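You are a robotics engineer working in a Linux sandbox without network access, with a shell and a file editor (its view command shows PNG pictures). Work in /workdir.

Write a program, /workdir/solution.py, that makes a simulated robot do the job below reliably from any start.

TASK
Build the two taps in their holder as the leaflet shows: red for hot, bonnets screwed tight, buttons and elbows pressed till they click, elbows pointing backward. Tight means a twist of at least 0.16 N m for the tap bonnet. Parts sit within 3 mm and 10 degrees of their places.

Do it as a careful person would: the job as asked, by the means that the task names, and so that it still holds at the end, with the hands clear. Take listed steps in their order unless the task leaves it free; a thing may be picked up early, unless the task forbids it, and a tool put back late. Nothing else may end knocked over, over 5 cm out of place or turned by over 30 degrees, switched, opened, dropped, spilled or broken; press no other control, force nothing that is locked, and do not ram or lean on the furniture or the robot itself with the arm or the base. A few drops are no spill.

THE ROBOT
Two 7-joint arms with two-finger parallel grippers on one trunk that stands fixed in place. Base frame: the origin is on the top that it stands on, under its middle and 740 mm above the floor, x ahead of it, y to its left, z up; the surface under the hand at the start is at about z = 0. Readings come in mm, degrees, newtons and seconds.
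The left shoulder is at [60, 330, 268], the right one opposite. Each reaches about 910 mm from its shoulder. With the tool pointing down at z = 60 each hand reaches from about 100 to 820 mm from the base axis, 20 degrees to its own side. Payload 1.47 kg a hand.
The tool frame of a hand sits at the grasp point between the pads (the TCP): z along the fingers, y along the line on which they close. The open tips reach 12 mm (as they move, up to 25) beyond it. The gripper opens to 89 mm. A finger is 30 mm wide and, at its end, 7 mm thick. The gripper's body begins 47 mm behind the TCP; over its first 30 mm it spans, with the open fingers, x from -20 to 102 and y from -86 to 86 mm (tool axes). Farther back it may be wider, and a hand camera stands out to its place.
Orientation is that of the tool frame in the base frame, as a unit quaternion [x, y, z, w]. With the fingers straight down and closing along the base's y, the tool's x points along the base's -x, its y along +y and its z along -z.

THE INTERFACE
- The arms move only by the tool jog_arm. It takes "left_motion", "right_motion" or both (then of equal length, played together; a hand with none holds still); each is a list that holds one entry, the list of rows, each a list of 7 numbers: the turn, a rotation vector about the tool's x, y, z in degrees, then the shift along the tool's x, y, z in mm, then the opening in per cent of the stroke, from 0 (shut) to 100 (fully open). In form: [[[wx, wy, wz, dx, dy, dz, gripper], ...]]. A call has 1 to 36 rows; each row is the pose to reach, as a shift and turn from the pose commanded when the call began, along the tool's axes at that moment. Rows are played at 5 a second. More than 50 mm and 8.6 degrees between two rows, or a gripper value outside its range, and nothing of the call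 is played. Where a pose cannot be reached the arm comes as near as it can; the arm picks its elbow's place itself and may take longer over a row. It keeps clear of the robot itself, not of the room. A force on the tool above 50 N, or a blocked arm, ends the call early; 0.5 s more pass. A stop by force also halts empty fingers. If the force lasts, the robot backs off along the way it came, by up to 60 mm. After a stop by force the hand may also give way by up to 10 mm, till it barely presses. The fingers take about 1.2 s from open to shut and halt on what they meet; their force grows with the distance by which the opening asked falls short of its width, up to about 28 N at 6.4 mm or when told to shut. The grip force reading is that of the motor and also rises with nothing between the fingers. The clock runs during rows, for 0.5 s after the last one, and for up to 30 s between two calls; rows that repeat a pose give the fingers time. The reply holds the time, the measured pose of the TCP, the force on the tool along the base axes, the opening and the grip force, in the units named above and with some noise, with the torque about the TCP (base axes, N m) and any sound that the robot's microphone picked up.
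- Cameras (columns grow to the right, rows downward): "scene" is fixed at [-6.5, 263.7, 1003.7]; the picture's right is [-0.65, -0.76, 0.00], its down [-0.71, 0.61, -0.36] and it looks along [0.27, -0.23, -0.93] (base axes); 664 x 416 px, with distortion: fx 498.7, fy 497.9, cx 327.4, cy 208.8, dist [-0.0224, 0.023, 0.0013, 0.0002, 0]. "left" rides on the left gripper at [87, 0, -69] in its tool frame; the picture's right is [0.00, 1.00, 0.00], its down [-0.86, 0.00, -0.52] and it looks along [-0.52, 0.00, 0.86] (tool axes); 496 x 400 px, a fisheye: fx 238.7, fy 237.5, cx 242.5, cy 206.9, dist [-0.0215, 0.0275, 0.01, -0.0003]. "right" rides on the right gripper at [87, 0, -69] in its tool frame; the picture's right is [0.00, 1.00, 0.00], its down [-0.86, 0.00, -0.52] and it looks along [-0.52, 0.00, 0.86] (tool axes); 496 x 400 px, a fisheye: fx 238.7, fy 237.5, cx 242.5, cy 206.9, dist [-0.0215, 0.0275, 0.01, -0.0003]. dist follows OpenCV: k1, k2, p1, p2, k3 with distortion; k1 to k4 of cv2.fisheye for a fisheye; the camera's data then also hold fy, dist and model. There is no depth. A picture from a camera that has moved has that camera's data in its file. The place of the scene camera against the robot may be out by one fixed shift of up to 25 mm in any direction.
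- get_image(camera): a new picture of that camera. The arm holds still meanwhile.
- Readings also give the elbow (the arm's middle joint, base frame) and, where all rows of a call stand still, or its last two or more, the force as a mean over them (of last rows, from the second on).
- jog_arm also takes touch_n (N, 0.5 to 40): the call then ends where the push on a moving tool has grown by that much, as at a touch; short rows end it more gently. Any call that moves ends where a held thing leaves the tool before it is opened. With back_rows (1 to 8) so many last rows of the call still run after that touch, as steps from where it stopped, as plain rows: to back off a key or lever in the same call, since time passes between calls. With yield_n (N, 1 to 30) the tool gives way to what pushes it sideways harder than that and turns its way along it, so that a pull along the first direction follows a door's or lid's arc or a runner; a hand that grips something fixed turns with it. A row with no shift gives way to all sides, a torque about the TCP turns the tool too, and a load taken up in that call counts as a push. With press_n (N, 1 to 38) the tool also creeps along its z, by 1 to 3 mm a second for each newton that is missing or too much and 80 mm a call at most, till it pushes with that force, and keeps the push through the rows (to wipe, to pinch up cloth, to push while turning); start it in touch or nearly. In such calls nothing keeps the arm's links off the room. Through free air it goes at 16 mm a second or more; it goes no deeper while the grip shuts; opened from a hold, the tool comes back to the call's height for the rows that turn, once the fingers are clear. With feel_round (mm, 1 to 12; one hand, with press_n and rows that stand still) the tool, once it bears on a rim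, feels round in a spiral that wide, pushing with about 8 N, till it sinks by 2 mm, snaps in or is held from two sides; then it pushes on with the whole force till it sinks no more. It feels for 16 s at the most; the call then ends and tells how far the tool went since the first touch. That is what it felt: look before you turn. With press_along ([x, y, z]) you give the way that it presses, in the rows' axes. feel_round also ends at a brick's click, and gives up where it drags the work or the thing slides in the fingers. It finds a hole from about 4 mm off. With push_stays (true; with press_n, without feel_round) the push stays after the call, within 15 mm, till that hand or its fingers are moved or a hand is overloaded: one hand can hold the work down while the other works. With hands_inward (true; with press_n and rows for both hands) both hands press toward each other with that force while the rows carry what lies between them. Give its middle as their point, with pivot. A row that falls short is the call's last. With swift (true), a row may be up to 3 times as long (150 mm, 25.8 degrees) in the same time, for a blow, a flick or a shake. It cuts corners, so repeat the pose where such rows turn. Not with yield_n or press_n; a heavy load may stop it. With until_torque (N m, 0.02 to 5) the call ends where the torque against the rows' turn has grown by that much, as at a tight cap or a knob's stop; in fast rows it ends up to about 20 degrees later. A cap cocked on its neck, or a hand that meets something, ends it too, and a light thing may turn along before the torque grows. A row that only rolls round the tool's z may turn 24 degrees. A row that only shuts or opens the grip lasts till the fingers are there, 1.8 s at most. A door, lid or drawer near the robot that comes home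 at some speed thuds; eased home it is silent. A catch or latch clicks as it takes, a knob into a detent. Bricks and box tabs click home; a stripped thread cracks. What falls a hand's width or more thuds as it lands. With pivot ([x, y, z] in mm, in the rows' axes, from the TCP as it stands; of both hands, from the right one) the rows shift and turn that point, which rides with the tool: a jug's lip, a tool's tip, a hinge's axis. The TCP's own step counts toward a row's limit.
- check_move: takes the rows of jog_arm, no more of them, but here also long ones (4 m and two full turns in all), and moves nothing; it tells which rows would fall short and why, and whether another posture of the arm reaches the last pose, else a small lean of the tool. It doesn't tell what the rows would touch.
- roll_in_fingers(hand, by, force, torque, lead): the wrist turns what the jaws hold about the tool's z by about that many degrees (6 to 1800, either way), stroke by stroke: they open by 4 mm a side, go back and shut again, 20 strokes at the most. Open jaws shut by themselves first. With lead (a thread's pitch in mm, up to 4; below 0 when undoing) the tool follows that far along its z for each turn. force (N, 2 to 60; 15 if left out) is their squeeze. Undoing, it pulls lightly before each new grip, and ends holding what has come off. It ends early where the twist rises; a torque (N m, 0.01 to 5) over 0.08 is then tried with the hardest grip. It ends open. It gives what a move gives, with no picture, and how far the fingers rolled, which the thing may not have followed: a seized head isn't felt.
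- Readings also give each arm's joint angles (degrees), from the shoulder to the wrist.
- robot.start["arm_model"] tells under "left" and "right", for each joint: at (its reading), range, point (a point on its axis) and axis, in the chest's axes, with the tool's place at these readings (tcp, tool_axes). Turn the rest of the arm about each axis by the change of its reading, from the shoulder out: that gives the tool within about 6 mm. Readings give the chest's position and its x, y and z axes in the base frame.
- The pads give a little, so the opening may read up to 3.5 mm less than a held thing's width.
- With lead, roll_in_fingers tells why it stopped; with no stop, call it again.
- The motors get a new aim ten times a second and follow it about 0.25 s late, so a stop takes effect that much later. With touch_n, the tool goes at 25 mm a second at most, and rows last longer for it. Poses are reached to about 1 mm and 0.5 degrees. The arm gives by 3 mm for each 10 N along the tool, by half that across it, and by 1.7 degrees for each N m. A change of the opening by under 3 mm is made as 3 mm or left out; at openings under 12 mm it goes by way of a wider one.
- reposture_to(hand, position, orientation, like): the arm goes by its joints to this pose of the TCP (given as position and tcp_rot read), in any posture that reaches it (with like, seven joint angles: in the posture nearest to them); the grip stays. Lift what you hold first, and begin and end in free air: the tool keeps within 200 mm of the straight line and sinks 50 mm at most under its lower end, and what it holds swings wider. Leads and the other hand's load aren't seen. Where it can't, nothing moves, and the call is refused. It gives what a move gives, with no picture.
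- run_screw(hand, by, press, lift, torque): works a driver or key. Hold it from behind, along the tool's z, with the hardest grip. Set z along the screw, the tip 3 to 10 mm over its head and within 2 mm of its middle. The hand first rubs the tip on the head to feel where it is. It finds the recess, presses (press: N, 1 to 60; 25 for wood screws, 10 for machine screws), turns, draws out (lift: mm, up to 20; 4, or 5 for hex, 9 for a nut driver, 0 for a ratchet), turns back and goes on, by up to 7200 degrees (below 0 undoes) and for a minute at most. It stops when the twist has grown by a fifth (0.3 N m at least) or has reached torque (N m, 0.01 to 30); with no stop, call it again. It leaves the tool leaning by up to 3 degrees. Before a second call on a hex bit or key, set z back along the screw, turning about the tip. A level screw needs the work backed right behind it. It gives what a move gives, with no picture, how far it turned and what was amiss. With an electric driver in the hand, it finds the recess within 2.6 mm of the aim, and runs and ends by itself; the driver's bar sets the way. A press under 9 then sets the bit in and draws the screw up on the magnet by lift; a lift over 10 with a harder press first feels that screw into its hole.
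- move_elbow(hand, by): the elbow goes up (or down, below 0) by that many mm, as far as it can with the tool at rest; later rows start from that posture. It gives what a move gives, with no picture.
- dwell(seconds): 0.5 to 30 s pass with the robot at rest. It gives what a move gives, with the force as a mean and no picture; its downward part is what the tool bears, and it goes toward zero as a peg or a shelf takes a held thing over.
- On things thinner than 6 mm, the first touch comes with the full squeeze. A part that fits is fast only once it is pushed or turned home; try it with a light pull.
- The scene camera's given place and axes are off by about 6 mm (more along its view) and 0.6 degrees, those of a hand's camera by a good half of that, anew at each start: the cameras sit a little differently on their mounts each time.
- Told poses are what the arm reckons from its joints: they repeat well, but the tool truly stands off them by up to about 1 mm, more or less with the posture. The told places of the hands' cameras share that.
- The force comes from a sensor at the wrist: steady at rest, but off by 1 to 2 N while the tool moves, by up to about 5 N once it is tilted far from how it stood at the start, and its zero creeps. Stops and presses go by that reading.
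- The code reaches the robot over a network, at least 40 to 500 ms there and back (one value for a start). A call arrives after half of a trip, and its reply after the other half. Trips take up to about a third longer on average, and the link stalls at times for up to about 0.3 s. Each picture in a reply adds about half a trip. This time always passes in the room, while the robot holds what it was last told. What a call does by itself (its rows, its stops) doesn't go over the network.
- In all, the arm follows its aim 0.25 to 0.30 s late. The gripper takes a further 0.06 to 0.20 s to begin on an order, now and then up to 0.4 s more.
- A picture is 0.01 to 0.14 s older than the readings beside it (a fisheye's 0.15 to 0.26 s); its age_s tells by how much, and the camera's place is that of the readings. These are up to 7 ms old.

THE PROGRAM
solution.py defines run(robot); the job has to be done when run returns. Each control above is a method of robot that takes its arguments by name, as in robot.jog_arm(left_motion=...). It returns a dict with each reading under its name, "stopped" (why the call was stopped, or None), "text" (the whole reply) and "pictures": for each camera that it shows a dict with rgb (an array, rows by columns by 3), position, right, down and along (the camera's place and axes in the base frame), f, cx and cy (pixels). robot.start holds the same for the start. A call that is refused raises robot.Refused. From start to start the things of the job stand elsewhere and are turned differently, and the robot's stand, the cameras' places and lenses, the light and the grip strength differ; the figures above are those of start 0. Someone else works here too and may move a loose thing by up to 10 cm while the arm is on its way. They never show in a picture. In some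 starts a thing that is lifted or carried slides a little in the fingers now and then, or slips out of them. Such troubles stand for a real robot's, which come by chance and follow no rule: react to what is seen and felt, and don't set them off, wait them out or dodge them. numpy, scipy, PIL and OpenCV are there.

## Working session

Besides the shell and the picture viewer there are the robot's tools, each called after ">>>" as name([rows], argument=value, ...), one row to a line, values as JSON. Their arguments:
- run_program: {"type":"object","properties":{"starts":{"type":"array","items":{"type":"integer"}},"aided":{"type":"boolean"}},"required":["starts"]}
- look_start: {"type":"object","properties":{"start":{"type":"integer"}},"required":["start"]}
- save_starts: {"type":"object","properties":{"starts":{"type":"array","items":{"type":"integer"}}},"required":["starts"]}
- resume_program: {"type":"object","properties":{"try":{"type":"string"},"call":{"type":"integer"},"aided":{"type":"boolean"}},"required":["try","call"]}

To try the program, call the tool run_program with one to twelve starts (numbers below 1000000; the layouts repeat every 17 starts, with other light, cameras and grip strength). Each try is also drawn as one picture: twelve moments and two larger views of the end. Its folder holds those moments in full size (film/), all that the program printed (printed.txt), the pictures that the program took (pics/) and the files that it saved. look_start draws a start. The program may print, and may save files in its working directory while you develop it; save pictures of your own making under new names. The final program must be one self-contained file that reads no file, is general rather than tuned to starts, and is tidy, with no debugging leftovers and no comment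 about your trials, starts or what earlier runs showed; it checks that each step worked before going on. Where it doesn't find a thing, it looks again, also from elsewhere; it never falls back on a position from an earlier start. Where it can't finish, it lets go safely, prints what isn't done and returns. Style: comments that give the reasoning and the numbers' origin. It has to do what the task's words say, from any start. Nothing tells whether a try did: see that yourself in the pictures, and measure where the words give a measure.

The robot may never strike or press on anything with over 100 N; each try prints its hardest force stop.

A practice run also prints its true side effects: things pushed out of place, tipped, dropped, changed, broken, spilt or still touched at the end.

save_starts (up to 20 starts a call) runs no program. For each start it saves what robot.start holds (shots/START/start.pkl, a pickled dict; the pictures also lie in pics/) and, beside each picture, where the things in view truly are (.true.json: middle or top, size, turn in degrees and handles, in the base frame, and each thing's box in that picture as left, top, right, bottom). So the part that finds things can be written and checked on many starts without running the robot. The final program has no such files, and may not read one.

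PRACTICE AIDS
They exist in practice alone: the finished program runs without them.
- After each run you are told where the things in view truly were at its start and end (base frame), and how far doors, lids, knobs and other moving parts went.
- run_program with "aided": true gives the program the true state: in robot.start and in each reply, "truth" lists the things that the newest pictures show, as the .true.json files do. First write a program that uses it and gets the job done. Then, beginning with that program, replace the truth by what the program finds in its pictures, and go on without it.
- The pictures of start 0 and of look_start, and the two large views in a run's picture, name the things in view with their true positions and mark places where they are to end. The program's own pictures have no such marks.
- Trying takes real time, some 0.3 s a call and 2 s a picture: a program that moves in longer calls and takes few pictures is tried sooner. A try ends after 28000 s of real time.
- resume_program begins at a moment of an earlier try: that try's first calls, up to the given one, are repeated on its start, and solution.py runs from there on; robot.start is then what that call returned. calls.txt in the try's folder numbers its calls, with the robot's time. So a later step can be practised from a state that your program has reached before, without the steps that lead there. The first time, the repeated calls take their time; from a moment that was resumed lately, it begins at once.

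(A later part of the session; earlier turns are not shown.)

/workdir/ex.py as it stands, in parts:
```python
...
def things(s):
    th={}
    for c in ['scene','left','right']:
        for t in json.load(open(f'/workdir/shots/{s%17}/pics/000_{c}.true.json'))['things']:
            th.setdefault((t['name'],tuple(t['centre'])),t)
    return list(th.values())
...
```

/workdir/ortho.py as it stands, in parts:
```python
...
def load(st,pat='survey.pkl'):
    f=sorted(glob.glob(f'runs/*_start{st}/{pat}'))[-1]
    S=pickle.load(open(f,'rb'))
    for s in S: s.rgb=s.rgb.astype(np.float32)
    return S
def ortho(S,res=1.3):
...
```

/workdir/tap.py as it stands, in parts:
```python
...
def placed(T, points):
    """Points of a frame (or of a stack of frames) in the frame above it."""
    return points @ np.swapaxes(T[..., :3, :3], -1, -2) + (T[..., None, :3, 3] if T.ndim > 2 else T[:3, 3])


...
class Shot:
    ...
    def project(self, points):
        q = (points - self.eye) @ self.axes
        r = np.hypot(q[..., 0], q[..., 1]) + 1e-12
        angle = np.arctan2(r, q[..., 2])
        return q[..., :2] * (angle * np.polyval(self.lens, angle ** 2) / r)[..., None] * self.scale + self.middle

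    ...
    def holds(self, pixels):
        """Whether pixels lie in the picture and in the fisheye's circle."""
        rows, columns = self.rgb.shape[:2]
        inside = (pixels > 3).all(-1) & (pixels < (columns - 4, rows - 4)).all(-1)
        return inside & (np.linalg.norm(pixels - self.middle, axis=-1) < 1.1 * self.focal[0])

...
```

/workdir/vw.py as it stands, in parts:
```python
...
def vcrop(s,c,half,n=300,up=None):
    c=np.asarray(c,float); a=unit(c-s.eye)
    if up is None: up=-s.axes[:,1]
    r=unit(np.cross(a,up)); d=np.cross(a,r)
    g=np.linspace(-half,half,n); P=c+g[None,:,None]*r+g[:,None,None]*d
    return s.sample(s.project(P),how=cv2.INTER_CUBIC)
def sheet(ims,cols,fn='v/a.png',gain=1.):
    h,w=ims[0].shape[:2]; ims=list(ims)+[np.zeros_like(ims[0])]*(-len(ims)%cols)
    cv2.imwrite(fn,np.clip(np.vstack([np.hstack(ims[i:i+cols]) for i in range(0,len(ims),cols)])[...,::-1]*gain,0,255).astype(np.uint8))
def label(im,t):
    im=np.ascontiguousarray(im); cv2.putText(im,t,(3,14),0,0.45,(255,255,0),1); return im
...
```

```bash
cd /workdir; cat src/30_arm.py src/40_parts.py
```

```text
# ---------------------------------------------------------------- the arms

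# Balls that stand for the right arm stretched upright (the left is its mirror image): link, middle
# from the foot, radius. They were matched to the arms' outlines in pictures.
BODY = np.array([
    (0, 0, 0, 5, 58), (0, 0, 0, 55, 50), (0, 0, 0, 105, 48), (1, 0, 0, 160, 48), (1, 0, 0, 215, 50),
    (1, 0, 0, 268, 52), (1, 0, 45, 268, 50), (2, 0, 95, 268, 50), (2, 0, 95, 330, 45), (2, 0, 50, 390, 48),
    (2, 0, 0, 420, 48), (3, 10, 0, 500, 48), (3, 52, 0, 561, 50), (4, 52, -90, 561, 48), (4, 20, -85, 620, 42),
    (4, -15, -40, 665, 44), (4, -25, 0, 700, 44), (5, -25, 0, 770, 42), (5, -25, -55, 840, 36), (5, -25, -65, 904, 38),
    (6, -25, 0, 904, 42), (6, -101, 0, 870, 42), (6, -101, 0, 925, 44), (6, -101, 0, 980, 42)], float)

# The same for the hand, in the tool frame: fingers, links, body and camera.
HAND_BALLS = np.array([(0, 0, 5, 25), (0, 35, -50, 35), (0, -35, -50, 35), (0, 22, -105, 42), (0, -22, -105, 42), (90, 0, -78, 28)], float)
STROKE = 88.8       # the fingers' widest opening
CRUISE = 140.0      # an empty hand stays above jars and boxes even where the map has missed them
LOOSE_TOP = 64.0    # the block, the tallest of the parts, is 56 mm high


class Arm:
    """One arm: its kinematics, and the robot's calls in terms of poses in the base frame."""

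    def __init__(self, robot, side):
        self.robot, self.side = robot, side
        self.sign = 1 if side == "left" else -1
        model = robot.start["arm_model"][side]
        chest = pose(np.array(robot.start["chest axes"]).T, robot.start["chest position"])
        self.limits = np.array(model["range"])
        self.points = placed(chest, np.array(model["point"]))
        self.axes = unit(np.array(model["axis"]) @ chest[:3, :3].T)
        # The model is told for the posture at the start; it is kept for the arm stretched upright.
        links, points, axes = self.chain(-np.array([model["at"]]))
        self.points, self.axes = points[0], axes[0]
        tool = pose(Rotation.from_matrix(np.array(model["tool_axes"]).T).as_matrix(), model["tcp"])
        self.tool = links[0, -1] @ chest @ tool
        self.foot = self.points[0] * (1, 1, 0)
        self.mount, self.holder, self.other = np.zeros(7), None, None
        self.opening = 100.0
        self.read(robot.start)
        self.aim = self.pose

    # -- kinematics, for many postures at once

    def chain(self, q):
        """How each link has moved from the upright posture, and a point and the axis of each joint."""
        links = np.tile(np.eye(4), (len(q), 8, 1, 1))
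        points, axes = np.zeros((2, len(q), 7, 3))
        for j, (point, axis) in enumerate(zip(self.points, self.axes)):
            R, t = links[:, j, :3, :3], links[:, j, :3, 3]
            points[:, j], axes[:, j] = R @ point + t, R @ axis
            R = R @ turn(axis, q[:, j, None])
            links[:, j + 1, :3, :3], links[:, j + 1, :3, 3] = R, points[:, j] - R @ point
        return links, points, axes

    def forward(self, q):
        links, points, axes = self.chain(q)
        return links[:, -1] @ self.tool, points, axes

    def body(self, q):
        """The middles of the balls that stand for the arm."""
        links = self.chain(q)[0][:, BODY[:, 0].astype(int)]
        return (links[..., :3, :3] @ (self.foot + BODY[:, 1:4] * (1, -self.sign, 1))[..., None])[..., 0] + links[..., :3, 3]

    def inverse(self, targets, swivel=0.0):
        """Postures with the elbow up (third joint at swivel) for tool poses, and which of them exist."""
        wrist = targets[:, :3, 3] - 200 * targets[:, :3, 2] - self.foot
        far = np.hypot(wrist[:, 0], wrist[:, 1])
        q = np.zeros((len(targets), 7))
        q[:, 0] = -self.sign * heading(wrist) - swivel
        q[:, 1] = np.interp(far, (150, 400, 700), (-60, -5, 55))
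        q[:, 2] = swivel
        q[:, 3] = np.interp(far, (150, 400, 700), (168, 135, 45))
        q[:, 5] = 180 - q[:, 1] - q[:, 3]
        left = rotvec(np.swapaxes(self.forward(q)[0][:, :3, :3], 1, 2) @ targets[:, :3, :3])
        q[:, 6] = left[:, 2] * (self.axes[6] @ self.tool[:3, 2])
        free = [0, 1, 3, 4, 5, 6]
        for _ in range(30):
            T, points, axes = self.forward(q)
            # 200 mm, about the hand's length, weighs a turn against a shift.
            miss = np.c_[targets[:, :3, 3] - T[:, :3, 3],
                         200 * np.radians(rotvec(targets[:, :3, :3] @ np.swapaxes(T[:, :3, :3], 1, 2)))]
            if np.abs(miss).max() < 0.1:
                break
            J = np.concatenate([np.cross(axes, T[:, None, :3, 3] - points), 200 * axes], 2)[:, free]
            step = np.degrees(np.linalg.solve(J @ np.swapaxes(J, 1, 2) + 100 * np.eye(6), J @ miss[..., None]))[..., 0]
            q[:, free] += step * np.minimum(1, 25 / (np.abs(step).max(1, keepdims=True) + 1e-9))
        q[:, [0, 4, 6]] = wrap(q[:, [0, 4, 6]])
        inside = ((q > self.limits[:, 0] + 3) & (q < self.limits[:, 1] - 3)).all(1)
        return q, inside & (np.abs(miss).max(1) < 1)

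    # -- calls

    def read(self, reply):
        side = self.side
        self.pose = pose(Rotation.from_quat(reply[side + "_tcp_rot"]).as_matrix(), reply[side + "_position"])
        self.q = np.array(reply[side + "_joint angles"])
        self.width = reply[side + "_grip_width"]
        self.force = np.array(reply[side + "_contact_force"])
        self.reply = reply
        return reply

    def rows(self, poses):
        return [[*map(float, rotvec(T[:3, :3])), *map(float, T[:3, 3]), float(self.opening)]
                for T in np.linalg.inv(self.aim) @ np.array(poses)]

    def steps(self, path, step):
        """The path cut into rows; a row may be 50 mm and 8.6 degrees long."""
        poses = [self.aim]
        for goal in path:
            last = poses[-1]
            count = max(np.linalg.norm(goal[:3, 3] - last[:3, 3]) / step,
                        np.linalg.norm(rotvec(last[:3, :3].T @ goal[:3, :3])) / 8, 1e-6)
            count = int(np.ceil(count))
            poses += [between(last, goal, (i + 1) / count) for i in range(count)]
        return poses[1:]

    def move(self, *path, step=40, **options):
        """Go through the poses; tells why the robot stopped, or None."""
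        poses = self.steps(path, step)
        for first in range(0, len(poses), 36):
            part = poses[first:first + 36]
            reply = self.read(self.robot.jog_arm(**{self.side + "_motion": [self.rows(part)]}, **options))
            short = np.linalg.norm(self.pose[:3, 3] - part[-1][:3, 3]) > 3
            if reply["stopped"] or short or "press_n" in options:
                self.aim = self.pose
                return reply["stopped"] or ("fell short" if short else None)
            # The robot's own aim is not told. The arm scatters about it, so the readings slowly give it away.
            self.aim = between(part[-1], self.pose, 0.25 * (np.linalg.norm(self.force) < 2))
        return None

    def reposture(self, T, q):
        try:
            reply = self.read(self.robot.reposture_to(
                hand=self.side, position=T[:3, 3].tolist(),
                orientation=Rotation.from_matrix(T[:3, :3]).as_quat().tolist(), like=q.tolist()))
        except self.robot.Refused as refusal:
            raise Trouble(f"the {self.side} arm cannot take a posture: {refusal}") from None
        self.aim = self.pose if reply["stopped"] else T
        if reply["stopped"]:
            raise Trouble(reply["stopped"])

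    def wait(self, seconds=0.5):
        return self.read(self.robot.dwell(seconds=seconds))

    def look(self):
        """A picture at rest: it is up to 0.26 s old, and the arm follows its aim 0.3 s late."""
        self.wait()
        return Shot(self.robot.get_image(camera=self.side)["pictures"][self.side], self)

    # -- keeping clear

    def gap(self, poses, q, room):
        """How far the arm, in the postures q with the tool at the poses, keeps from the robot and the room."""
        balls, radii = self.body(q), BODY[:, 4]
        far = BODY[:, 0] >= 5
        mine = np.concatenate([balls[:, far], placed(poses, HAND_BALLS[:, :3])], 1), np.r_[radii[far], HAND_BALLS[:, 3]]
        other = (np.r_[self.other.body(self.other.q[None])[0], placed(self.other.pose, HAND_BALLS[:, :3])][None],
                 np.r_[radii, HAND_BALLS[:, 3]])
        near = BODY[:, 0] <= 2
        gaps = [(np.linalg.norm(a[:, :, None] - b[:, None], axis=3) - ra[:, None] - rb).min((1, 2))
                for (a, ra), (b, rb) in ((mine, (balls[:, near], radii[near])), (mine, other), ((balls, radii), other))]
        # The map is grown by 25 mm, which stands in for the outer half of each ball.
        around = np.array([X, -X, Y, -Y, -1.4 * Z]) * 0.7
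        beyond = BODY[:, 0] >= 3
        under = balls[:, beyond, None] + (around - 0.35 * Z) * radii[beyond, None, None]
        return np.min([*gaps, room.headroom(under.reshape(len(q), -1, 3), 25)], 0)

    def postures(self, poses, room):
        """The best posture for each pose, and a merit for it that is above 0 where it will do."""
        best, merit = np.zeros((len(poses), 7)), np.full(len(poses), -np.inf)
        for swivel in (0, 25, -25, 50, -50):
            # The plain posture with the elbow on top is kept wherever it has room.
            open_ = np.flatnonzero(merit < 0.5)
            if len(open_):
                q, exists = self.inverse(poses[open_], swivel)
                play = np.minimum(q - self.limits[:, 0], self.limits[:, 1] - q).min(1)
                worth = np.minimum((self.gap(poses[open_], q, room) - 12) / 30, (play - 4) / 12).clip(None, 1)
                worth = np.where(exists, worth * (1 - abs(swivel) / 70), -np.inf)
                better = worth > merit[open_]
                best[open_[better]], merit[open_[better]] = q[better], worth[better]
        return best, merit

    def routes(self, start, q_start, goal, q_goal):
        """Level ways from one pose to another: round the arm's foot, straight, or drawn in towards the foot."""
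        ends = []
        for T, last_joint in ((start, q_start[6]), (goal, q_goal[6])):
            away = T[:3, 3] - self.foot
            yaw = heading(T[:3, 1]) - 90
            # The last joint has less than a full turn, so its reading decides which way round the hand goes.
            twist = 180 + self.sign * last_joint
            twist += wrap(yaw - heading(away) - twist)
            ends.append((np.array([heading(away), np.hypot(*away[:2]), twist]), turn(Z, -yaw) @ T[:3, :3]))
        (a, A), (b, B) = ends
        tilt = rotvec(A.T @ B)
        length = np.radians(abs(b[0] - a[0])) * max(a[1], b[1]) + abs(b[1] - a[1])
        for bulge in (0, -0.15, 0.15, -0.35, 0.35):
            count = int(max(length * (1 + 2 * abs(bulge)) / 30, abs(b[0] + b[2] - a[0] - a[2]) / 12, np.linalg.norm(tilt) / 8)) + 2
            share = np.linspace(0, 1, count)[:, None]
            bearing, far, twist = (a + share * (b - a)).T[..., None]
            far = far + bulge * length * np.sin(np.pi * share)
            path = np.tile(np.eye(4), (count, 1, 1))
            path[:, :3, :3] = turn(Z, bearing + twist) @ A @ turn(tilt, share)
            path[:, :3, 3] = self.foot + far * (turn(Z, bearing) @ X)
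            yield path, share[:, 0]

    def way(self, goal, q, room, load, start=None):
        """The lowest good way up from the start, across, and to above the goal; None if the joints cannot follow one."""
        start, q_start = (self.aim, self.q) if start is None else start
        width = self.opening * STROKE / 100 if load is None else self.width
        points = np.r_[box((-PAD, -width / 2 - 14, 0), (PAD, width / 2 + 14, 25), 12), hand_points(width)]
        points = points if load is None else np.r_[points, load]
        found = []
        for path, share in self.routes(start, q_start, goal, q):
            cloud = placed(path, points)
            # A load is kept low, so that it does not fall far, yet above any part that someone may have moved.
            z = np.maximum(12 - room.headroom(cloud, 25), (CRUISE if load is None else LOOSE_TOP) - cloud[..., 2].min(1))
            z = ndimage.maximum_filter1d(np.maximum(z, np.interp(share, (0, 1), (start[2, 3], goal[2, 3])) * (share % 1 == 0)), 3)
            path[:, 2, 3] = np.minimum(np.maximum.accumulate(z), np.maximum.accumulate(z[::-1])[::-1])
            joints, exist = self.inverse(path, np.interp(share, (0, 1), (q_start[2], q[2])))
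            smooth = np.abs(np.diff(np.r_[[q_start], joints], axis=0))[1:].max() < 40 and np.abs(joints[0] - q_start).max() < 70
            if exist.all() and smooth and self.gap(path, joints, room).min() > 10:
                found.append((path[:, 2, 3].max() + 2 * len(path), len(found), path, joints[-1]))
                if path[:, 2, 3].max() < max(start[2, 3], goal[2, 3], 170) + 40:
                    break
        return min(found)[2:] if found else None

    def travel(self, goal, room, load=None):
        """Goes to a pose in free air, from above. load is the points of what is held, in the tool frame."""
        q, merit = self.postures(goal[None], room)
        if merit[0] <= 0:
            raise Trouble(f"the {self.side} arm does not reach {goal[:3, 3].round()}")
        way = self.way(goal, q[0], room, load)
        step = 45 if load is None else 25
        if way is None:
            # High up, over the leaflet and all else, the arm may go by its joints.
            self.move(shifted(self.aim, max(0, 360 - self.aim[2, 3]) * Z), step=step)
            above = shifted(goal, max(0, 360 - goal[2, 3]) * Z)
            self.reposture(above, self.inverse(above[None], q[0, 2])[0][0])
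        else:
            path, joints = way
            stop = self.move(*path, step=step)
            if stop and stop != "fell short":
                raise Trouble(stop)
            # Left to itself the elbow may sink towards the bench, so it is set right while there is room.
            if stop or np.abs(self.q - joints)[[0, 1, 2, 6]].max() > 20:
                self.reposture(path[-1], joints)
        if np.linalg.norm(goal[:3, 3] - self.aim[:3, 3]) > 1.5:
            stop = self.move(goal, step=step)
            if stop:
                raise Trouble(stop)

    def station(self, bearing, far, z, twist):
        """A pose round the arm's foot; bearing and twist count towards the arm's own side."""
        return pose(tool_axes(self.sign * (bearing + twist)), self.foot + turn(Z, self.sign * bearing) @ (far, 0, z))


# ---------------------------------------------------------------- the parts
#
# All sizes are in mm and were measured in close pictures. The holder's frame lies on the bench midway
# between its sockets, with x pointing backward (away from the labels) and y towards HOT.

SIDES = {"red": 1, "blue": -1}
SPACING = 42.0        # from the middle to each tap
PLATE = 10.0          # top of the holder's plate, on which the block's legs come to stand
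SOCKET_TOP = 26.0
```

```bash
cd /workdir; cat src/50_holder.py src/70_survey.py; cat solution.py; cat ex.py; cat vw.py; cat ortho.py
```

```text
# ---------------------------------------------------------------- the holder

def holder_edges(sockets):
    edges = []
    for colour, side in SIDES.items():
        middle, drop = np.array([-34, side * SPACING, PLATE + 0.2]), DROPS[colour]
        for way in (1, -1):
            edges.append(line(middle + way * 10 * X - 27 * Y, middle + way * 10 * X + 27 * Y, way * X, drop, 16))
            edges.append(line(middle + way * 27 * Y - 10 * X, middle + way * 27 * Y + 10 * X, way * Y, drop, 6))
        if sockets:
            edges.append(ring(np.array([0, side * SPACING, SOCKET_TOP]), 14.05, BRIGHT, 32))
    return np.concatenate(edges)


def holder_in(shot):
    """The holder's pose from its two labels, 54 by 20 mm each, or None."""
    labels = {colour: [] for colour in SIDES}
    for colour in SIDES:
        for outline in shot.blobs(colour):
            flat = shot.at_height(outline, PLATE)[:, :2].astype(np.float32)
            middle, size, angle = cv2.minAreaRect(flat)
            if abs(max(size) - 53) < 8 and abs(min(size) - 19) < 6 and shot.holds(outline).all():
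                labels[colour].append((np.r_[middle, 0], angle + 90 * (size[1] > size[0])))
    for (hot, hot_angle), (cold, cold_angle) in itertools.product(labels["red"], labels["blue"]):
        across = heading(hot - cold)
        askew = max(abs(wrap(2 * (angle - across))) / 2 for angle in (hot_angle, cold_angle))
        if abs(np.linalg.norm(hot - cold) - 2 * SPACING) < 9 and askew < 12:
            R = turn(Z, across - 90)
            return pose(R, (hot + cold) / 2 + R @ (34, 0, 0))
    return None


def view_of(point, yaw, lean, distance, off):
    """The tool pose whose camera sees the point from a distance, off degrees from the tool's z."""
    R = tool_axes(yaw, lean)
    return pose(R, point - R @ (CAMERA + distance * turn(Y, -off) @ Z))


def calibrate(arm, shots):
    """Fits the camera's mount and the holder's pose, as this arm reckons it, to pictures from all round."""
    sightings = [(shot, holder_in(shot)) for shot in shots]
    sightings = [(shot, T) for shot, T in sightings if T is not None]
    if len(sightings) < 5:
        raise Trouble(f"the {arm.side} camera saw the holder's labels in too few pictures")
    shots, first = [shot for shot, _ in sightings], sightings[0][1]
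    labels = np.array([(-34, SPACING, PLATE), (-34, -SPACING, PLATE)])
    pixels = [shot.project(placed(T, labels)) for shot, T in sightings]
    spread = np.r_[8, 8, 8, 0.5, 0.5, 0.5, 1, 20, 20, 1, 5]
    start = np.zeros(len(spread))

    def place(x, shot):
        x = x + start
        shot.mount(x[:7])
        return shifted(first @ pose(turn(Z, x[10])), x[7:10])

    def label_misses(x):
        poses = [place(x, shot) for shot in shots]
        return np.r_[np.ravel([shot.project(placed(T, labels)) - uv for shot, T, uv in zip(shots, poses, pixels)]), x / spread]

    # The mount may be 10 mm out, too far for edges to find each other, so the labels' middles go first.
    start = optimize.least_squares(label_misses, np.zeros(len(spread)), loss="soft_l1").x
    edges = holder_edges(sockets=True)
    x, agree = adjust(place, lambda eye: edges, spread, shots, (3, 2, 2))
    if agree < 0.6:
        raise Trouble(f"the {arm.side} camera's pictures of the holder do not agree")
    arm.mount, arm.holder = (x + start)[:7], place(x, shots[0])
    return agree



# ---------------------------------------------------------------- looking round

class Cell:
    def __init__(self, robot):
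        self.arms = [Arm(robot, side) for side in ("left", "right")]
        for arm, other in (self.arms, self.arms[::-1]):
            arm.other = other
        self.shots = []
        # The post between the arms with its bracket, and the arms' feet with their flanges.
        self.fixed = [tube(50, 598, 600, 2), box((0, -35, 124), (75, 35, 125), 2)]
        self.fixed += [tube(r, z - 1, z, 2, arm.foot[:2]) for arm in self.arms for r, z in ((66, 22), (50, 200))]
        self.room = Room(self.fixed)

    def park(self, arm):
        arm.opening = 0.0
        arm.travel(arm.station(45, 300, 330, 90), self.room)

    def sweep(self, arm, wanted):
        stations = [(bearing, 390, 210, 90) for bearing in range(-52, 53, 13)]
        stations += [(bearing, 270, 210, 270) for bearing in range(91, -72, -18)]
        for T in (arm.station(*station) for station in stations):
            if wanted(T[1, 3]):
                try:
                    arm.travel(T, self.room)
                    self.shots.append(arm.look())
                except Trouble as trouble:
                    print("skipped station", T[:3, 3].round(), trouble)

    def survey(self):
        for arm in self.arms:
            T = arm.station(45, 300, 330, 90)
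            arm.opening = 0.0
            arm.reposture(T, arm.inverse(T[None])[0][0])
        for arm in self.arms:
            self.sweep(arm, lambda y: abs(y) < 400)
            self.park(arm)
        seen = [T for T in map(holder_in, self.shots) if T is not None]
        H = min(seen, key=lambda T: sum(np.linalg.norm(T[:3, 3] - other[:3, 3]) for other in seen))
        self.cal = []
        for arm in self.arms:
            middle, shots = placed(H, np.array([-17, 0, 15.0])), []
            for twist, lean, off in ((35, 0, 8), (35, 0, 30), (110, 20, 25), (110, 0, 8), (180, -20, 10), (180, 0, 30),
                                     (250, 0, 8), (325, 20, 25), (325, 0, 8)):
                try:
                    arm.travel(view_of(middle, heading(middle - arm.foot) + arm.sign * twist, lean, 175, off), self.room)
                    shots.append(arm.look())
                except Trouble as trouble:
                    print("skipped view", twist, lean, off, trouble)
            print(arm.side, len(shots), round(calibrate(arm, shots), 2), arm.holder[:3, 3].round(1))
            self.cal += shots
            self.sweep(arm, lambda y: abs(y) >= 400 and abs(y - H[1, 3]) < 600)
            self.park(arm)
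            for shot in self.shots + self.cal:
                if shot.side == arm.side:
                    shot.mount(arm.mount)
import sys,pickle,time
sys.path.insert(0,'/workdir')
from tap import *
def run(robot):
    C=Cell(robot); t=time.process_time()
    C.survey()
    for s in C.shots+C.cal: s.rgb=s.rgb.astype(np.uint8); s.hsv=None; s.found={}
    pickle.dump(C.shots,open('survey.pkl','wb')); pickle.dump(C.cal,open('cal.pkl','wb')); pickle.dump({A.side:(A.mount,A.holder) for A in C.arms},open('arms.pkl','wb'))
    print('cpu',time.process_time()-t)
import sys,pickle,json,os
from tap import *
np.set_printoptions(precision=2,suppress=True,linewidth=170)
def things(s):
    th={}
    for c in ['scene','left','right']:
        for t in json.load(open(f'/workdir/shots/{s%17}/pics/000_{c}.true.json'))['things']:
            th.setdefault((t['name'],tuple(t['centre'])),t)
    return list(th.values())
class R0:
    def __init__(s,start): s.start=start
def arms_for(robot,st,state=None):
    start=pickle.load(open(f'/workdir/shots/{st}/start.pkl','rb'))
    arms=[Arm(R0(start),s) for s in ('left','right')]
    for A in arms:
        A.robot=robot
        if A.side+'_position' in robot.start: A.read(robot.start); A.aim=A.pose; A.opening=min(100,A.width/0.888)
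    if state:
        d=pickle.load(open(state,'rb'))
        for A in arms: A.mount,A.holder=d[A.side]
    return arms
def say(A,tag=''):
    r=A.reply; H=np.linalg.inv(A.holder)@A.pose if hasattr(A,'holder') else A.pose
    extra=[l for l in r['text'].split('\n') if not l.startswith(('left_','right_','chest','t:','stopped in')) and 'joints allow' not in l]
    print(f"{tag:14s} t{r['t']:.0f} inH",H[:3,3],'w',A.width,'g',r[A.side+'_grasp_force'],'F',A.force,'M',r[A.side+'_wrist_torque'],'stop',(r['stopped'] or '')[:110],'|',' / '.join(extra)[:400])
def grip(A,width):
    A.opening=float(np.clip(width/0.888,0,100)); A.move(A.aim)
N=[0]
def snap(A,name):
    A.wait(); r=A.robot.get_image(camera=A.side); s=Shot(r['pictures'][A.side],A); s.rgb=s.rgb.astype(np.uint8)
    pickle.dump(s,open(f'{N[0]:02d}_{name}.pkl','wb')); N[0]+=1
    return r.get('truth')
def show(truth,H,*names):
    if not truth: print('no truth'); return
    if isinstance(truth,dict): truth=truth.get('things',truth)
    for t in truth:
        if any(n in t['name'] for n in names):
            p=placed(np.linalg.inv(H),np.array(t['centre'],float))
            if np.hypot(*p[:2])<130: print('    TRUE',t['name'],p,'yaw',t['yaw'],'tilt',t['tilt'],{a:b for a,b in t.items() if a not in('name','centre','size','yaw','tilt','box','foot_top_z')})
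def park(A): A.travel(A.station(45,300,330,90),250)
def pick(A,xy,z,yaw,width,lean=0,name=''):
    T=pose(tool_axes(yaw,lean),(*xy,z))
    for k in range(3):
        A.opening=width/0.888
        A.travel(shifted(T,60*Z),170 if k==0 else 0); A.move(T,step=12,touch_n=5)
        grip(A,0); say(A,'gripped'); A.move(shifted(T,60*Z),step=25); say(A,'lifted'); tr=snap(A,'held')
        for t in tr or []:
            if np.hypot(t['centre'][0]-xy[0],t['centre'][1]-xy[1])<40: print('    in hand',t['name'],placed(np.linalg.inv(A.pose),np.array(t['centre'],float)),t['tilt'])
        if A.width>3: break
def put(A,y,yaw,z0,z1,name,*names,x=0,touch=4,let=30):
    C=A.holder@pose(tool_axes(yaw),(x,y,0))
    A.travel(shifted(C,z0*Z),170); say(A,'over'); show(snap(A,name+'_over'),A.holder,name,*names)
    A.move(shifted(C,z1*Z),step=2,touch_n=touch); say(A,'down'); show(snap(A,name+'_down'),A.holder,name,*names)
    if let:
        grip(A,let); A.move(shifted(A.aim,50*Z)); show(snap(A,name+'_in'),A.holder,name,*names)
def setup(robot):
    arms=[Arm(robot,s) for s in ('left','right')]
    for A in arms:
        A.opening=0; T=A.station(45,300,330,90); A.reposture(T,A.inverse(T[None])[0][0])
    H=None
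    for A in arms:
        for b in range(-52,0,13):
            if H is None:
                A.travel(A.station(b,390,210,90),210); H=holder_in(A.look())
        park(A)
    for A in arms:
        c=placed(H,np.array([-17,0,15.])); az=heading(c-A.foot); mine=[]
        for twist,lean,off in ((35,0,8),(35,0,30),(110,20,25),(110,0,8),(180,-20,10),(180,0,30),(250,0,8),(325,20,25),(325,0,8)):
            A.travel(view_of(c,az+A.sign*twist,lean,175,off),120); mine.append(A.look())
        print(A.side,calibrate(A,mine),A.mount,A.holder[:3,3],heading(A.holder[:3,0]))
        park(A)
    pickle.dump({A.side:(A.mount,A.holder) for A in arms},open('arms.pkl','wb'))
    return arms
def inhand(A,name,tag='held'):
    best=None
    for t in snap(A,tag) or []:
        p=placed(np.linalg.inv(A.pose),np.array(t['centre'],float))
        if name in t['name'] and np.linalg.norm(p)<45: best=p; print('    in hand',tag,t['name'],p,'tilt',t['tilt'],'w',A.width)
    return best
def pick2(A,name,xy,z,yaw,width,lean=0):
    T=pose(tool_axes(yaw,lean),(*xy,z))
    A.opening=width/0.888
    A.travel(shifted(T,80*Z),170)
    c=[np.array(t['centre'][:2],float) for t in snap(A,'hover') or [] if name in t['name']]
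    if c:
        c=min(c,key=lambda c:np.linalg.norm(c-xy))
        if name!='block' and 2<np.linalg.norm(c-xy)<110: print('moved',c); T[:2,3]=c; A.move(shifted(T,80*Z))
    A.move(T,step=12,touch_n=5); inhand(A,name,'open')
    grip(A,0); inhand(A,name,'shut'); A.move(shifted(T,60*Z),step=25); inhand(A,name,'lifted')
    if A.width<3: raise Trouble('lost')
def put2(A,name,y,yaw,z0,z1,*names,x=0,touch=4,let=30):
    C=A.holder@pose(tool_axes(yaw),(x,y,0))
    A.travel(shifted(C,z0*Z),170); p=inhand(A,name,'over')
    if p is not None: C=shifted(C,-C[:3,0]*p[0]); A.move(shifted(C,(z0-4)*Z))
    A.move(shifted(C,z1*Z),step=2,touch_n=touch); say(A,name+' down')
    if let:
        grip(A,let); A.move(shifted(A.aim,50*Z))
    show(snap(A,name+'_in'),A.holder,name,*names)
from tap import *
import pickle,glob,sys
def ld(f):
    s=pickle.load(open(f,'rb')); s.rgb=s.rgb.astype(np.float32); return s
def vcrop(s,c,half,n=300,up=None):
    c=np.asarray(c,float); a=unit(c-s.eye)
    if up is None: up=-s.axes[:,1]
    r=unit(np.cross(a,up)); d=np.cross(a,r)
    g=np.linspace(-half,half,n); P=c+g[None,:,None]*r+g[:,None,None]*d
    return s.sample(s.project(P),how=cv2.INTER_CUBIC)
def sheet(ims,cols,fn='v/a.png',gain=1.):
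    h,w=ims[0].shape[:2]; ims=list(ims)+[np.zeros_like(ims[0])]*(-len(ims)%cols)
    cv2.imwrite(fn,np.clip(np.vstack([np.hstack(ims[i:i+cols]) for i in range(0,len(ims),cols)])[...,::-1]*gain,0,255).astype(np.uint8))
def label(im,t):
    im=np.ascontiguousarray(im); cv2.putText(im,t,(3,14),0,0.45,(255,255,0),1); return im
if __name__=='__main__':
    fs=[f for a in sys.argv[2:] for f in sorted(glob.glob(a))]
    ims=[label(vcrop(s:=ld(f),placed(s.tool,np.array([0,0,30.])),float(sys.argv[1])),f.split('/')[-1][:-4]) for f in fs]
    sheet(ims,4,gain=1.4)
from tap import *
import pickle,glob,sys
def load(st,pat='survey.pkl'):
    f=sorted(glob.glob(f'runs/*_start{st}/{pat}'))[-1]
    S=pickle.load(open(f,'rb'))
    for s in S: s.rgb=s.rgb.astype(np.float32)
    return S
def ortho(S,res=1.3):
    xs=np.arange(750,-100,-res); ys=np.arange(900,-900,-res)
    P=np.stack([*np.meshgrid(xs,ys,indexing='ij'),np.zeros((len(xs),len(ys)))+5],-1)
    best=np.zeros(P.shape[:2]); out=np.zeros(P.shape,np.float32)
    for s in S:
        uv=s.project(P); d=P-s.eye; q=-d[...,2]/np.linalg.norm(d,axis=-1)**2
        ok=(uv[...,0]>5)&(uv[...,0]<490)&(uv[...,1]>3)&(uv[...,1]<np.where(abs(uv[...,0]-245)<50,235,290))&(np.linalg.norm(uv-s.middle,axis=-1)<265)
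        m=ok&(q>best); out[m]=s.sample(uv)[m]; best[m]=q[m]
    return np.clip(out[...,::-1]*1.2,0,255).astype(np.uint8)
if __name__=='__main__':
    cv2.imwrite('v/a.png',np.vstack([ortho(load(int(a))) for a in sys.argv[1:]]))
```

```bash
cd /workdir; python3 ortho.py 111 113; python3 - <<'E'
import json
for t in json.load(open('shots/9/pics/000_scene.true.json'))['things']: print({k:v for k,v in t.items() if k!='box'})
E
```

```text
{'name': 'tap block', 'centre': [193.0, -71.0, 28.0], 'size': [113.0, 74.0, 56.0], 'yaw': -7.0, 'tilt': 0, 'foot_top_z': [0.0, 56.0]}
{'name': 'valve seal', 'centre': [421.0, 101.0, 6.0], 'size': [18.0, 18.0, 12.0], 'yaw': 75.0, 'tilt': 0, 'foot_top_z': [0.0, 12.0]}
{'name': 'red plunger', 'centre': [210.0, 273.0, 23.0], 'size': [17.0, 17.0, 46.0], 'yaw': 88.0, 'tilt': 0, 'foot_top_z': [0.0, 46.0]}
{'name': 'spring', 'centre': [73.0, 189.0, 7.0], 'size': [13.0, 13.0, 14.0], 'yaw': 158.0, 'tilt': 0, 'foot_top_z': [0.0, 14.0]}
{'name': 'brass washer', 'centre': [375.0, 385.0, 16.0], 'size': [18.0, 18.0, 5.0], 'yaw': -90.0, 'tilt': 0, 'foot_top_z': [13.0, 18.0]}
{'name': 'valve seal', 'centre': [399.0, 471.0, 12.0], 'size': [18.0, 18.0, 12.0], 'yaw': -118.0, 'tilt': 0, 'foot_top_z': [6.0, 18.0]}
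{'name': 'blue plunger', 'centre': [239.0, 192.0, 23.0], 'size': [17.0, 17.0, 46.0], 'yaw': 96.0, 'tilt': 0, 'foot_top_z': [0.0, 46.0]}
{'name': 'spring', 'centre': [435.0, 145.0, 7.0], 'size': [13.0, 13.0, 14.0], 'yaw': -98.0, 'tilt': 0, 'foot_top_z': [0.0, 14.0]}
{'name': 'brass washer', 'centre': [375.0, 325.0, 16.0], 'size': [18.0, 18.0, 5.0], 'yaw': -90.0, 'tilt': 0, 'foot_top_z': [13.0, 18.0]}
{'name': 'tap bonnet', 'centre': [362.0, -99.0, 12.0], 'size': [35.0, 35.0, 24.0], 'yaw': -15.0, 'tilt': 0, 'foot_top_z': [0.0, 24.0]}
{'name': 'red push button', 'centre': [443.0, 219.0, 7.0], 'size': [24.0, 24.0, 14.0], 'yaw': -177.0, 'tilt': 0, 'foot_top_z': [0.0, 14.0]}
{'name': 'red hose elbow', 'centre': [385.0, -10.0, 8.0], 'size': [21.0, 37.0, 27.0], 'yaw': -75.0, 'tilt': 90, 'foot_top_z': [-6.0, 23.0]}
{'name': 'tap bonnet', 'centre': [212.0, -204.0, 12.0], 'size': [35.0, 35.0, 24.0], 'yaw': 74.0, 'tilt': 0, 'foot_top_z': [0.0, 24.0]}
{'name': 'blue push button', 'centre': [487.0, 466.0, 7.0], 'size': [24.0, 24.0, 14.0], 'yaw': 124.0, 'tilt': 0, 'foot_top_z': [0.0, 14.0]}
{'name': 'blue hose elbow', 'centre': [225.0, 87.0, 8.0], 'size': [21.0, 37.0, 27.0], 'yaw': 31.0, 'tilt': 90, 'foot_top_z': [-6.0, 23.0]}
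{'name': 'tap leaflet', 'centre': [595.0, 98.0, 133.0], 'size': [420.0, 193.0, 265.0], 'yaw': -88.0, 'tilt': 0, 'foot_top_z': [0.0, 265.0]}
```

View /workdir/v/a.png

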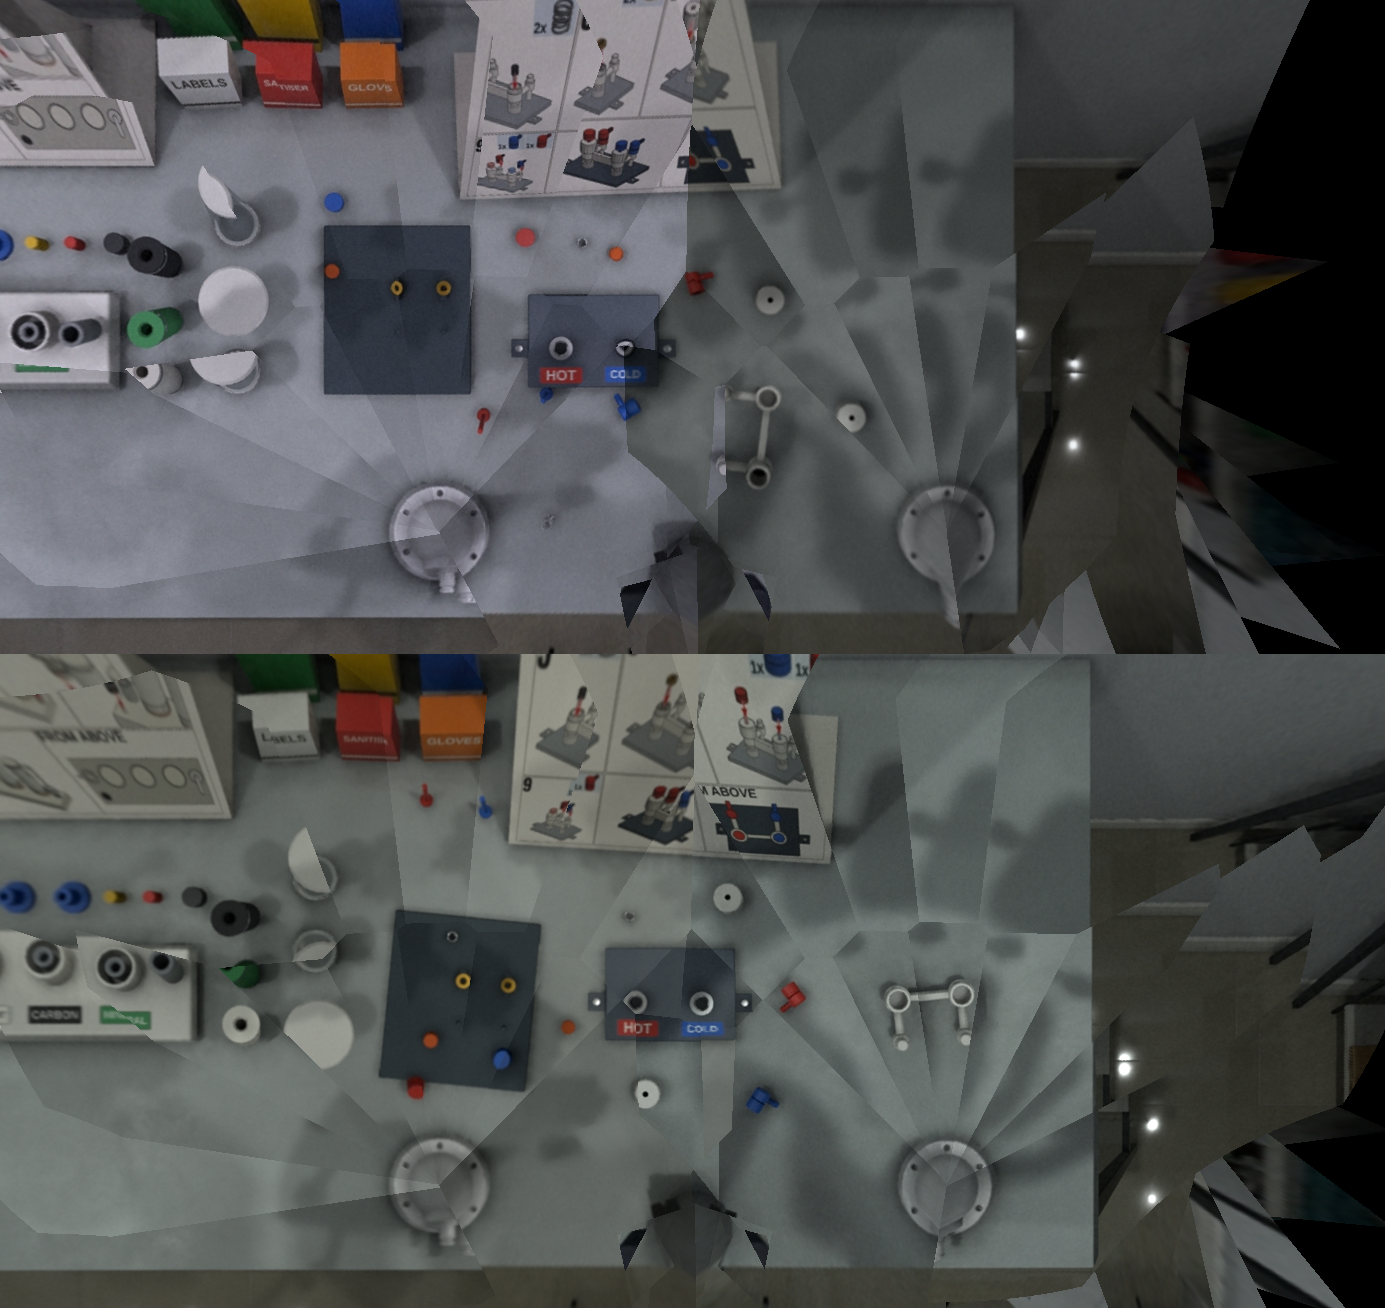

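```bash
cd /workdir; cat > t1.py <<'E'
from tap import *
import ortho,ex,vw
ims=[]
for st in (102,104,106,111,113,114,116,118):
    S=ortho.load(st)
    for t in ex.things(st):
        if t['name']=='spring':
            c=np.array(t['centre'])
            V=sorted([s for s in S if s.holds(s.project(c)) and s.project(c)[1]<260],key=lambda s:np.linalg.norm(s.eye-c))[:6]
            ims+= [vw.label(vw.vcrop(s,c,20,110),f'{st}') for s in V]+[np.zeros((110,110,3),np.float32)]*(6-len(V))
vw.sheet(ims,12,gain=1.3)
E
python3 t1.py; ls runs/01[1-9]*/*.pkl runs/02[0-3]*/*.pkl | tr '\n' ' ' | sed 's#runs/##g'
```

```text
011_start8/00_block_held.pkl 011_start8/01_block_over.pkl 011_start8/02_block_down.pkl 011_start8/03_block_down2.pkl 011_start8/04_block_in.pkl 011_start8/05_held.pkl 011_start8/06_seal_over.pkl 011_start8/07_seal_down.pkl 011_start8/08_seal_in.pkl 012_start8/00_held.pkl 012_start8/01_seal_over.pkl 012_start8/02_seal_down.pkl 012_start8/03_seal_in.pkl 012_start8/04_held.pkl 013_start8/00_held.pkl 013_start8/01_held.pkl 013_start8/02_held.pkl 013_start8/03_plunger_over.pkl 013_start8/04_plunger_down.pkl 013_start8/05_plunger_in.pkl 013_start8/06_held.pkl 013_start8/07_plunger_over.pkl 013_start8/08_plunger_down.pkl 013_start8/09_plunger_in.pkl 013_start8/10_held.pkl 013_start8/11_spring_over.pkl 013_start8/12_spring_down.pkl 013_start8/13_spring_in.pkl 013_start8/14_held.pkl 013_start8/15_spring_over.pkl 013_start8/16_spring_down.pkl 013_start8/17_spring_in.pkl 013_start8/18_held.pkl 013_start8/19_washer_over.pkl 013_start8/20_washer_down.pkl 013_start8/21_washer_in.pkl 013_start8/22_held.pkl 013_start8/23_washer_over.pkl 013_start8/24_washer_down.pkl 013_start8/25_washer_in.pkl 014_start25/00_open.pkl 014_start25/01_shut.pkl 014_start25/02_lifted.pkl 014_start25/03_over.pkl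 014_start25/04_block_in.pkl 014_start25/05_open.pkl 014_start25/06_shut.pkl 014_start25/07_lifted.pkl 014_start25/arms.pkl 015_start25/00_hover.pkl 015_start25/01_open.pkl 015_start25/02_shut.pkl 015_start25/03_lifted.pkl 015_start25/04_over.pkl 015_start25/05_seal_in.pkl 015_start25/06_hover.pkl 015_start25/07_open.pkl 015_start25/08_shut.pkl 015_start25/09_lifted.pkl 015_start25/10_over.pkl 015_start25/11_seal_in.pkl 015_start25/12_hover.pkl 015_start25/13_open.pkl 015_start25/14_shut.pkl 015_start25/15_lifted.pkl 015_start25/16_over.pkl 015_start25/17_plunger_in.pkl 015_start25/18_hover.pkl 015_start25/19_open.pkl 015_start25/20_shut.pkl 015_start25/21_lifted.pkl 015_start25/22_over.pkl 015_start25/23_plunger_in.pkl 015_start25/24_hover.pkl 015_start25/25_open.pkl 015_start25/26_shut.pkl 015_start25/27_lifted.pkl 015_start25/28_over.pkl 015_start25/29_spring_in.pkl 015_start25/30_hover.pkl 015_start25/31_open.pkl 015_start25/32_shut.pkl 015_start25/33_lifted.pkl 015_start25/34_over.pkl 015_start25/35_spring_in.pkl 015_start25/36_hover.pkl 015_start25/37_open.pkl 015_start25/38_shut.pkl 015_start25/39_lifted.pkl 015_start25/40_over.pkl 015_start25/41_washer_in.pkl 015_start25/42_hover.pkl 015_start25/43_open.pkl 015_start25/44_shut.pkl 015_start25/45_lifted.pkl 015_start25/46_over.pkl 015_start25/47_washer_in.pkl 016_start25/00_hover.pkl 016_start25/01_open.pkl 016_start25/02_shut.pkl 016_start25/03_lifted.pkl 016_start25/04_over.pkl 016_start25/05_bonnet_in.pkl 016_start25/06_b.pkl 016_start25/07_b.pkl 017_start25/00_b.pkl 017_start25/01_b.pkl 017_start25/02_b.pkl 017_start25/03_b.pkl 017_start25/04_b.pkl 017_start25/05_b.pkl 018_start25/00_b.pkl 018_start25/01_b.pkl 018_start25/02_b.pkl 018_start25/03_b.pkl 018_start25/04_b.pkl 018_start25/05_b.pkl 019_start25/00_hover.pkl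 019_start25/01_open.pkl 019_start25/02_shut.pkl 019_start25/03_lifted.pkl 020_start25/00_hover.pkl 020_start25/01_open.pkl 020_start25/02_shut.pkl 020_start25/03_lifted.pkl 020_start25/04_over.pkl 020_start25/05_button_in.pkl 020_start25/06_b.pkl 020_start25/07_b.pkl 020_start25/08_elbow.pkl 020_start25/09_elbow.pkl 020_start25/10_elbow.pkl 020_start25/11_elbow.pkl 020_start25/12_elbow.pkl 020_start25/13_elbow.pkl 021_start25/00_open.pkl 021_start25/01_shut.pkl 021_start25/02_lifted.pkl 021_start25/03_over.pkl 021_start25/04_e.pkl 021_start25/05_e.pkl 022_start25/00_e.pkl 022_start25/01_e.pkl 022_start25/02_e.pkl 022_start25/03_e.pkl 022_start25/04_e.pkl 022_start25/05_e.pkl 022_start25/06_e.pkl 022_start25/07_e.pkl 023_start25/00_e.pkl 023_start25/01_e.pkl 023_start25/02_e.pkl 023_start25/03_e.pkl 023_start25/04_e.pkl 023_start25/05_e.pkl 023_start25/06_e.pkl 
```

View /workdir/v/a.png

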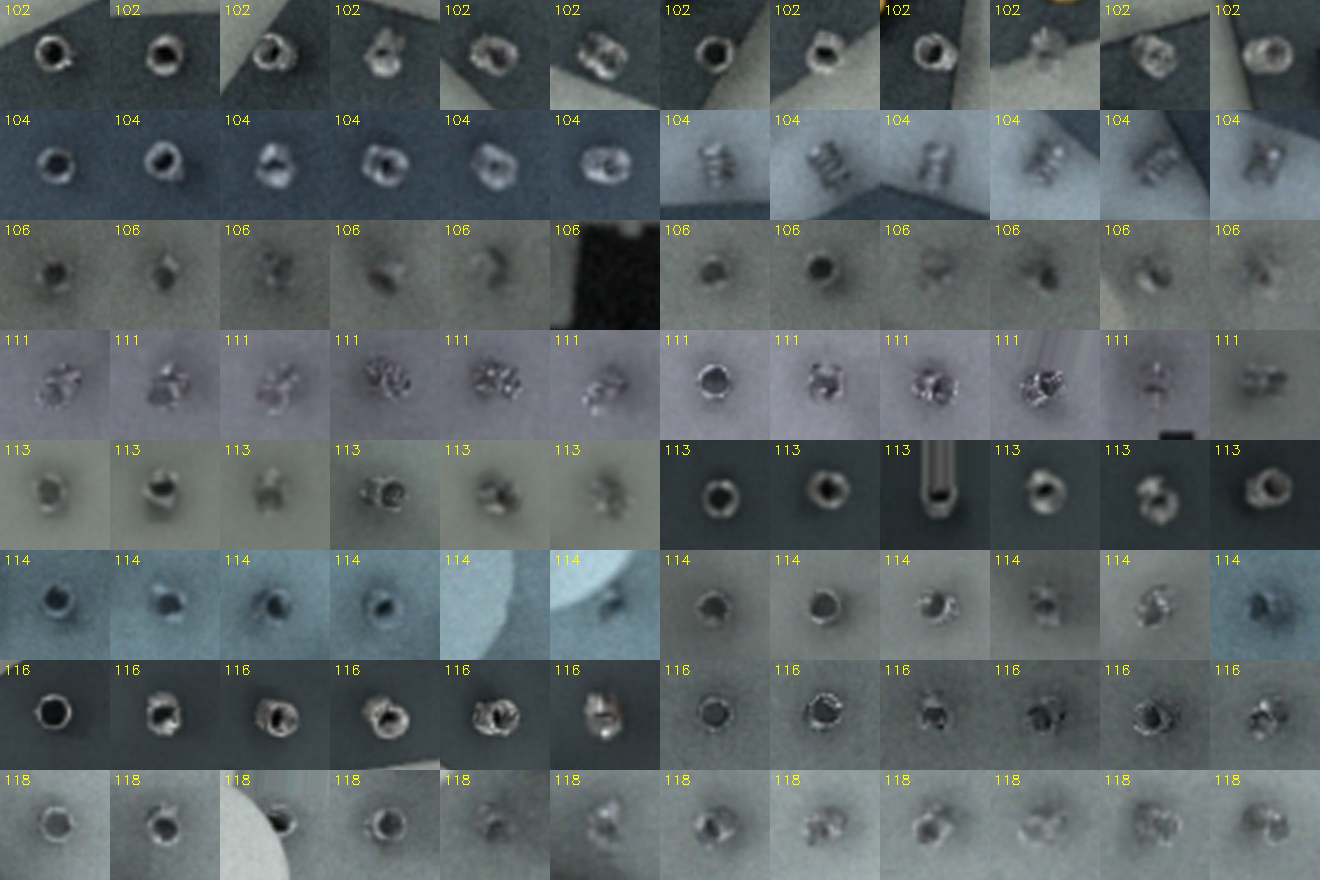

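```bash
cd /workdir; cat > t1.py <<'E'
from tap import *
import ex,vw,glob,pickle
ims=[]
def add(f,c,half):
    s=vw.ld(glob.glob('runs/'+f)[0]); c=placed(s.tool,np.array([0,0,c])) if np.isscalar(c) else c
    ims.append(vw.label(vw.vcrop(s,c,half,260),f[-18:-4]))
th=ex.things(25)
sp=[np.array(t['centre']) for t in th if t['name']=='spring']
for n,f in enumerate(['015*/24_*','015*/30_*']):
    s=vw.ld(glob.glob('runs/'+f)[0]); c=min(sp,key=lambda c:np.linalg.norm(c-s.tool[:3,3])); add(f,c,18)
for f in ['25','26','27','28','31','33','34']: add(f'015*/{f}_*',23,22)
for f in ['29','35','41','47','11','17']: add(f'015*/{f}_*',78,26)
for f in ['36','42']: add(f'015*/{f}_*',100,90)
for f in ['40','16','10']: add(f'015*/{f}_*',30,30)
vw.sheet(ims,5,gain=1.5)
E
python3 t1.py
```

```text
(no output)
```

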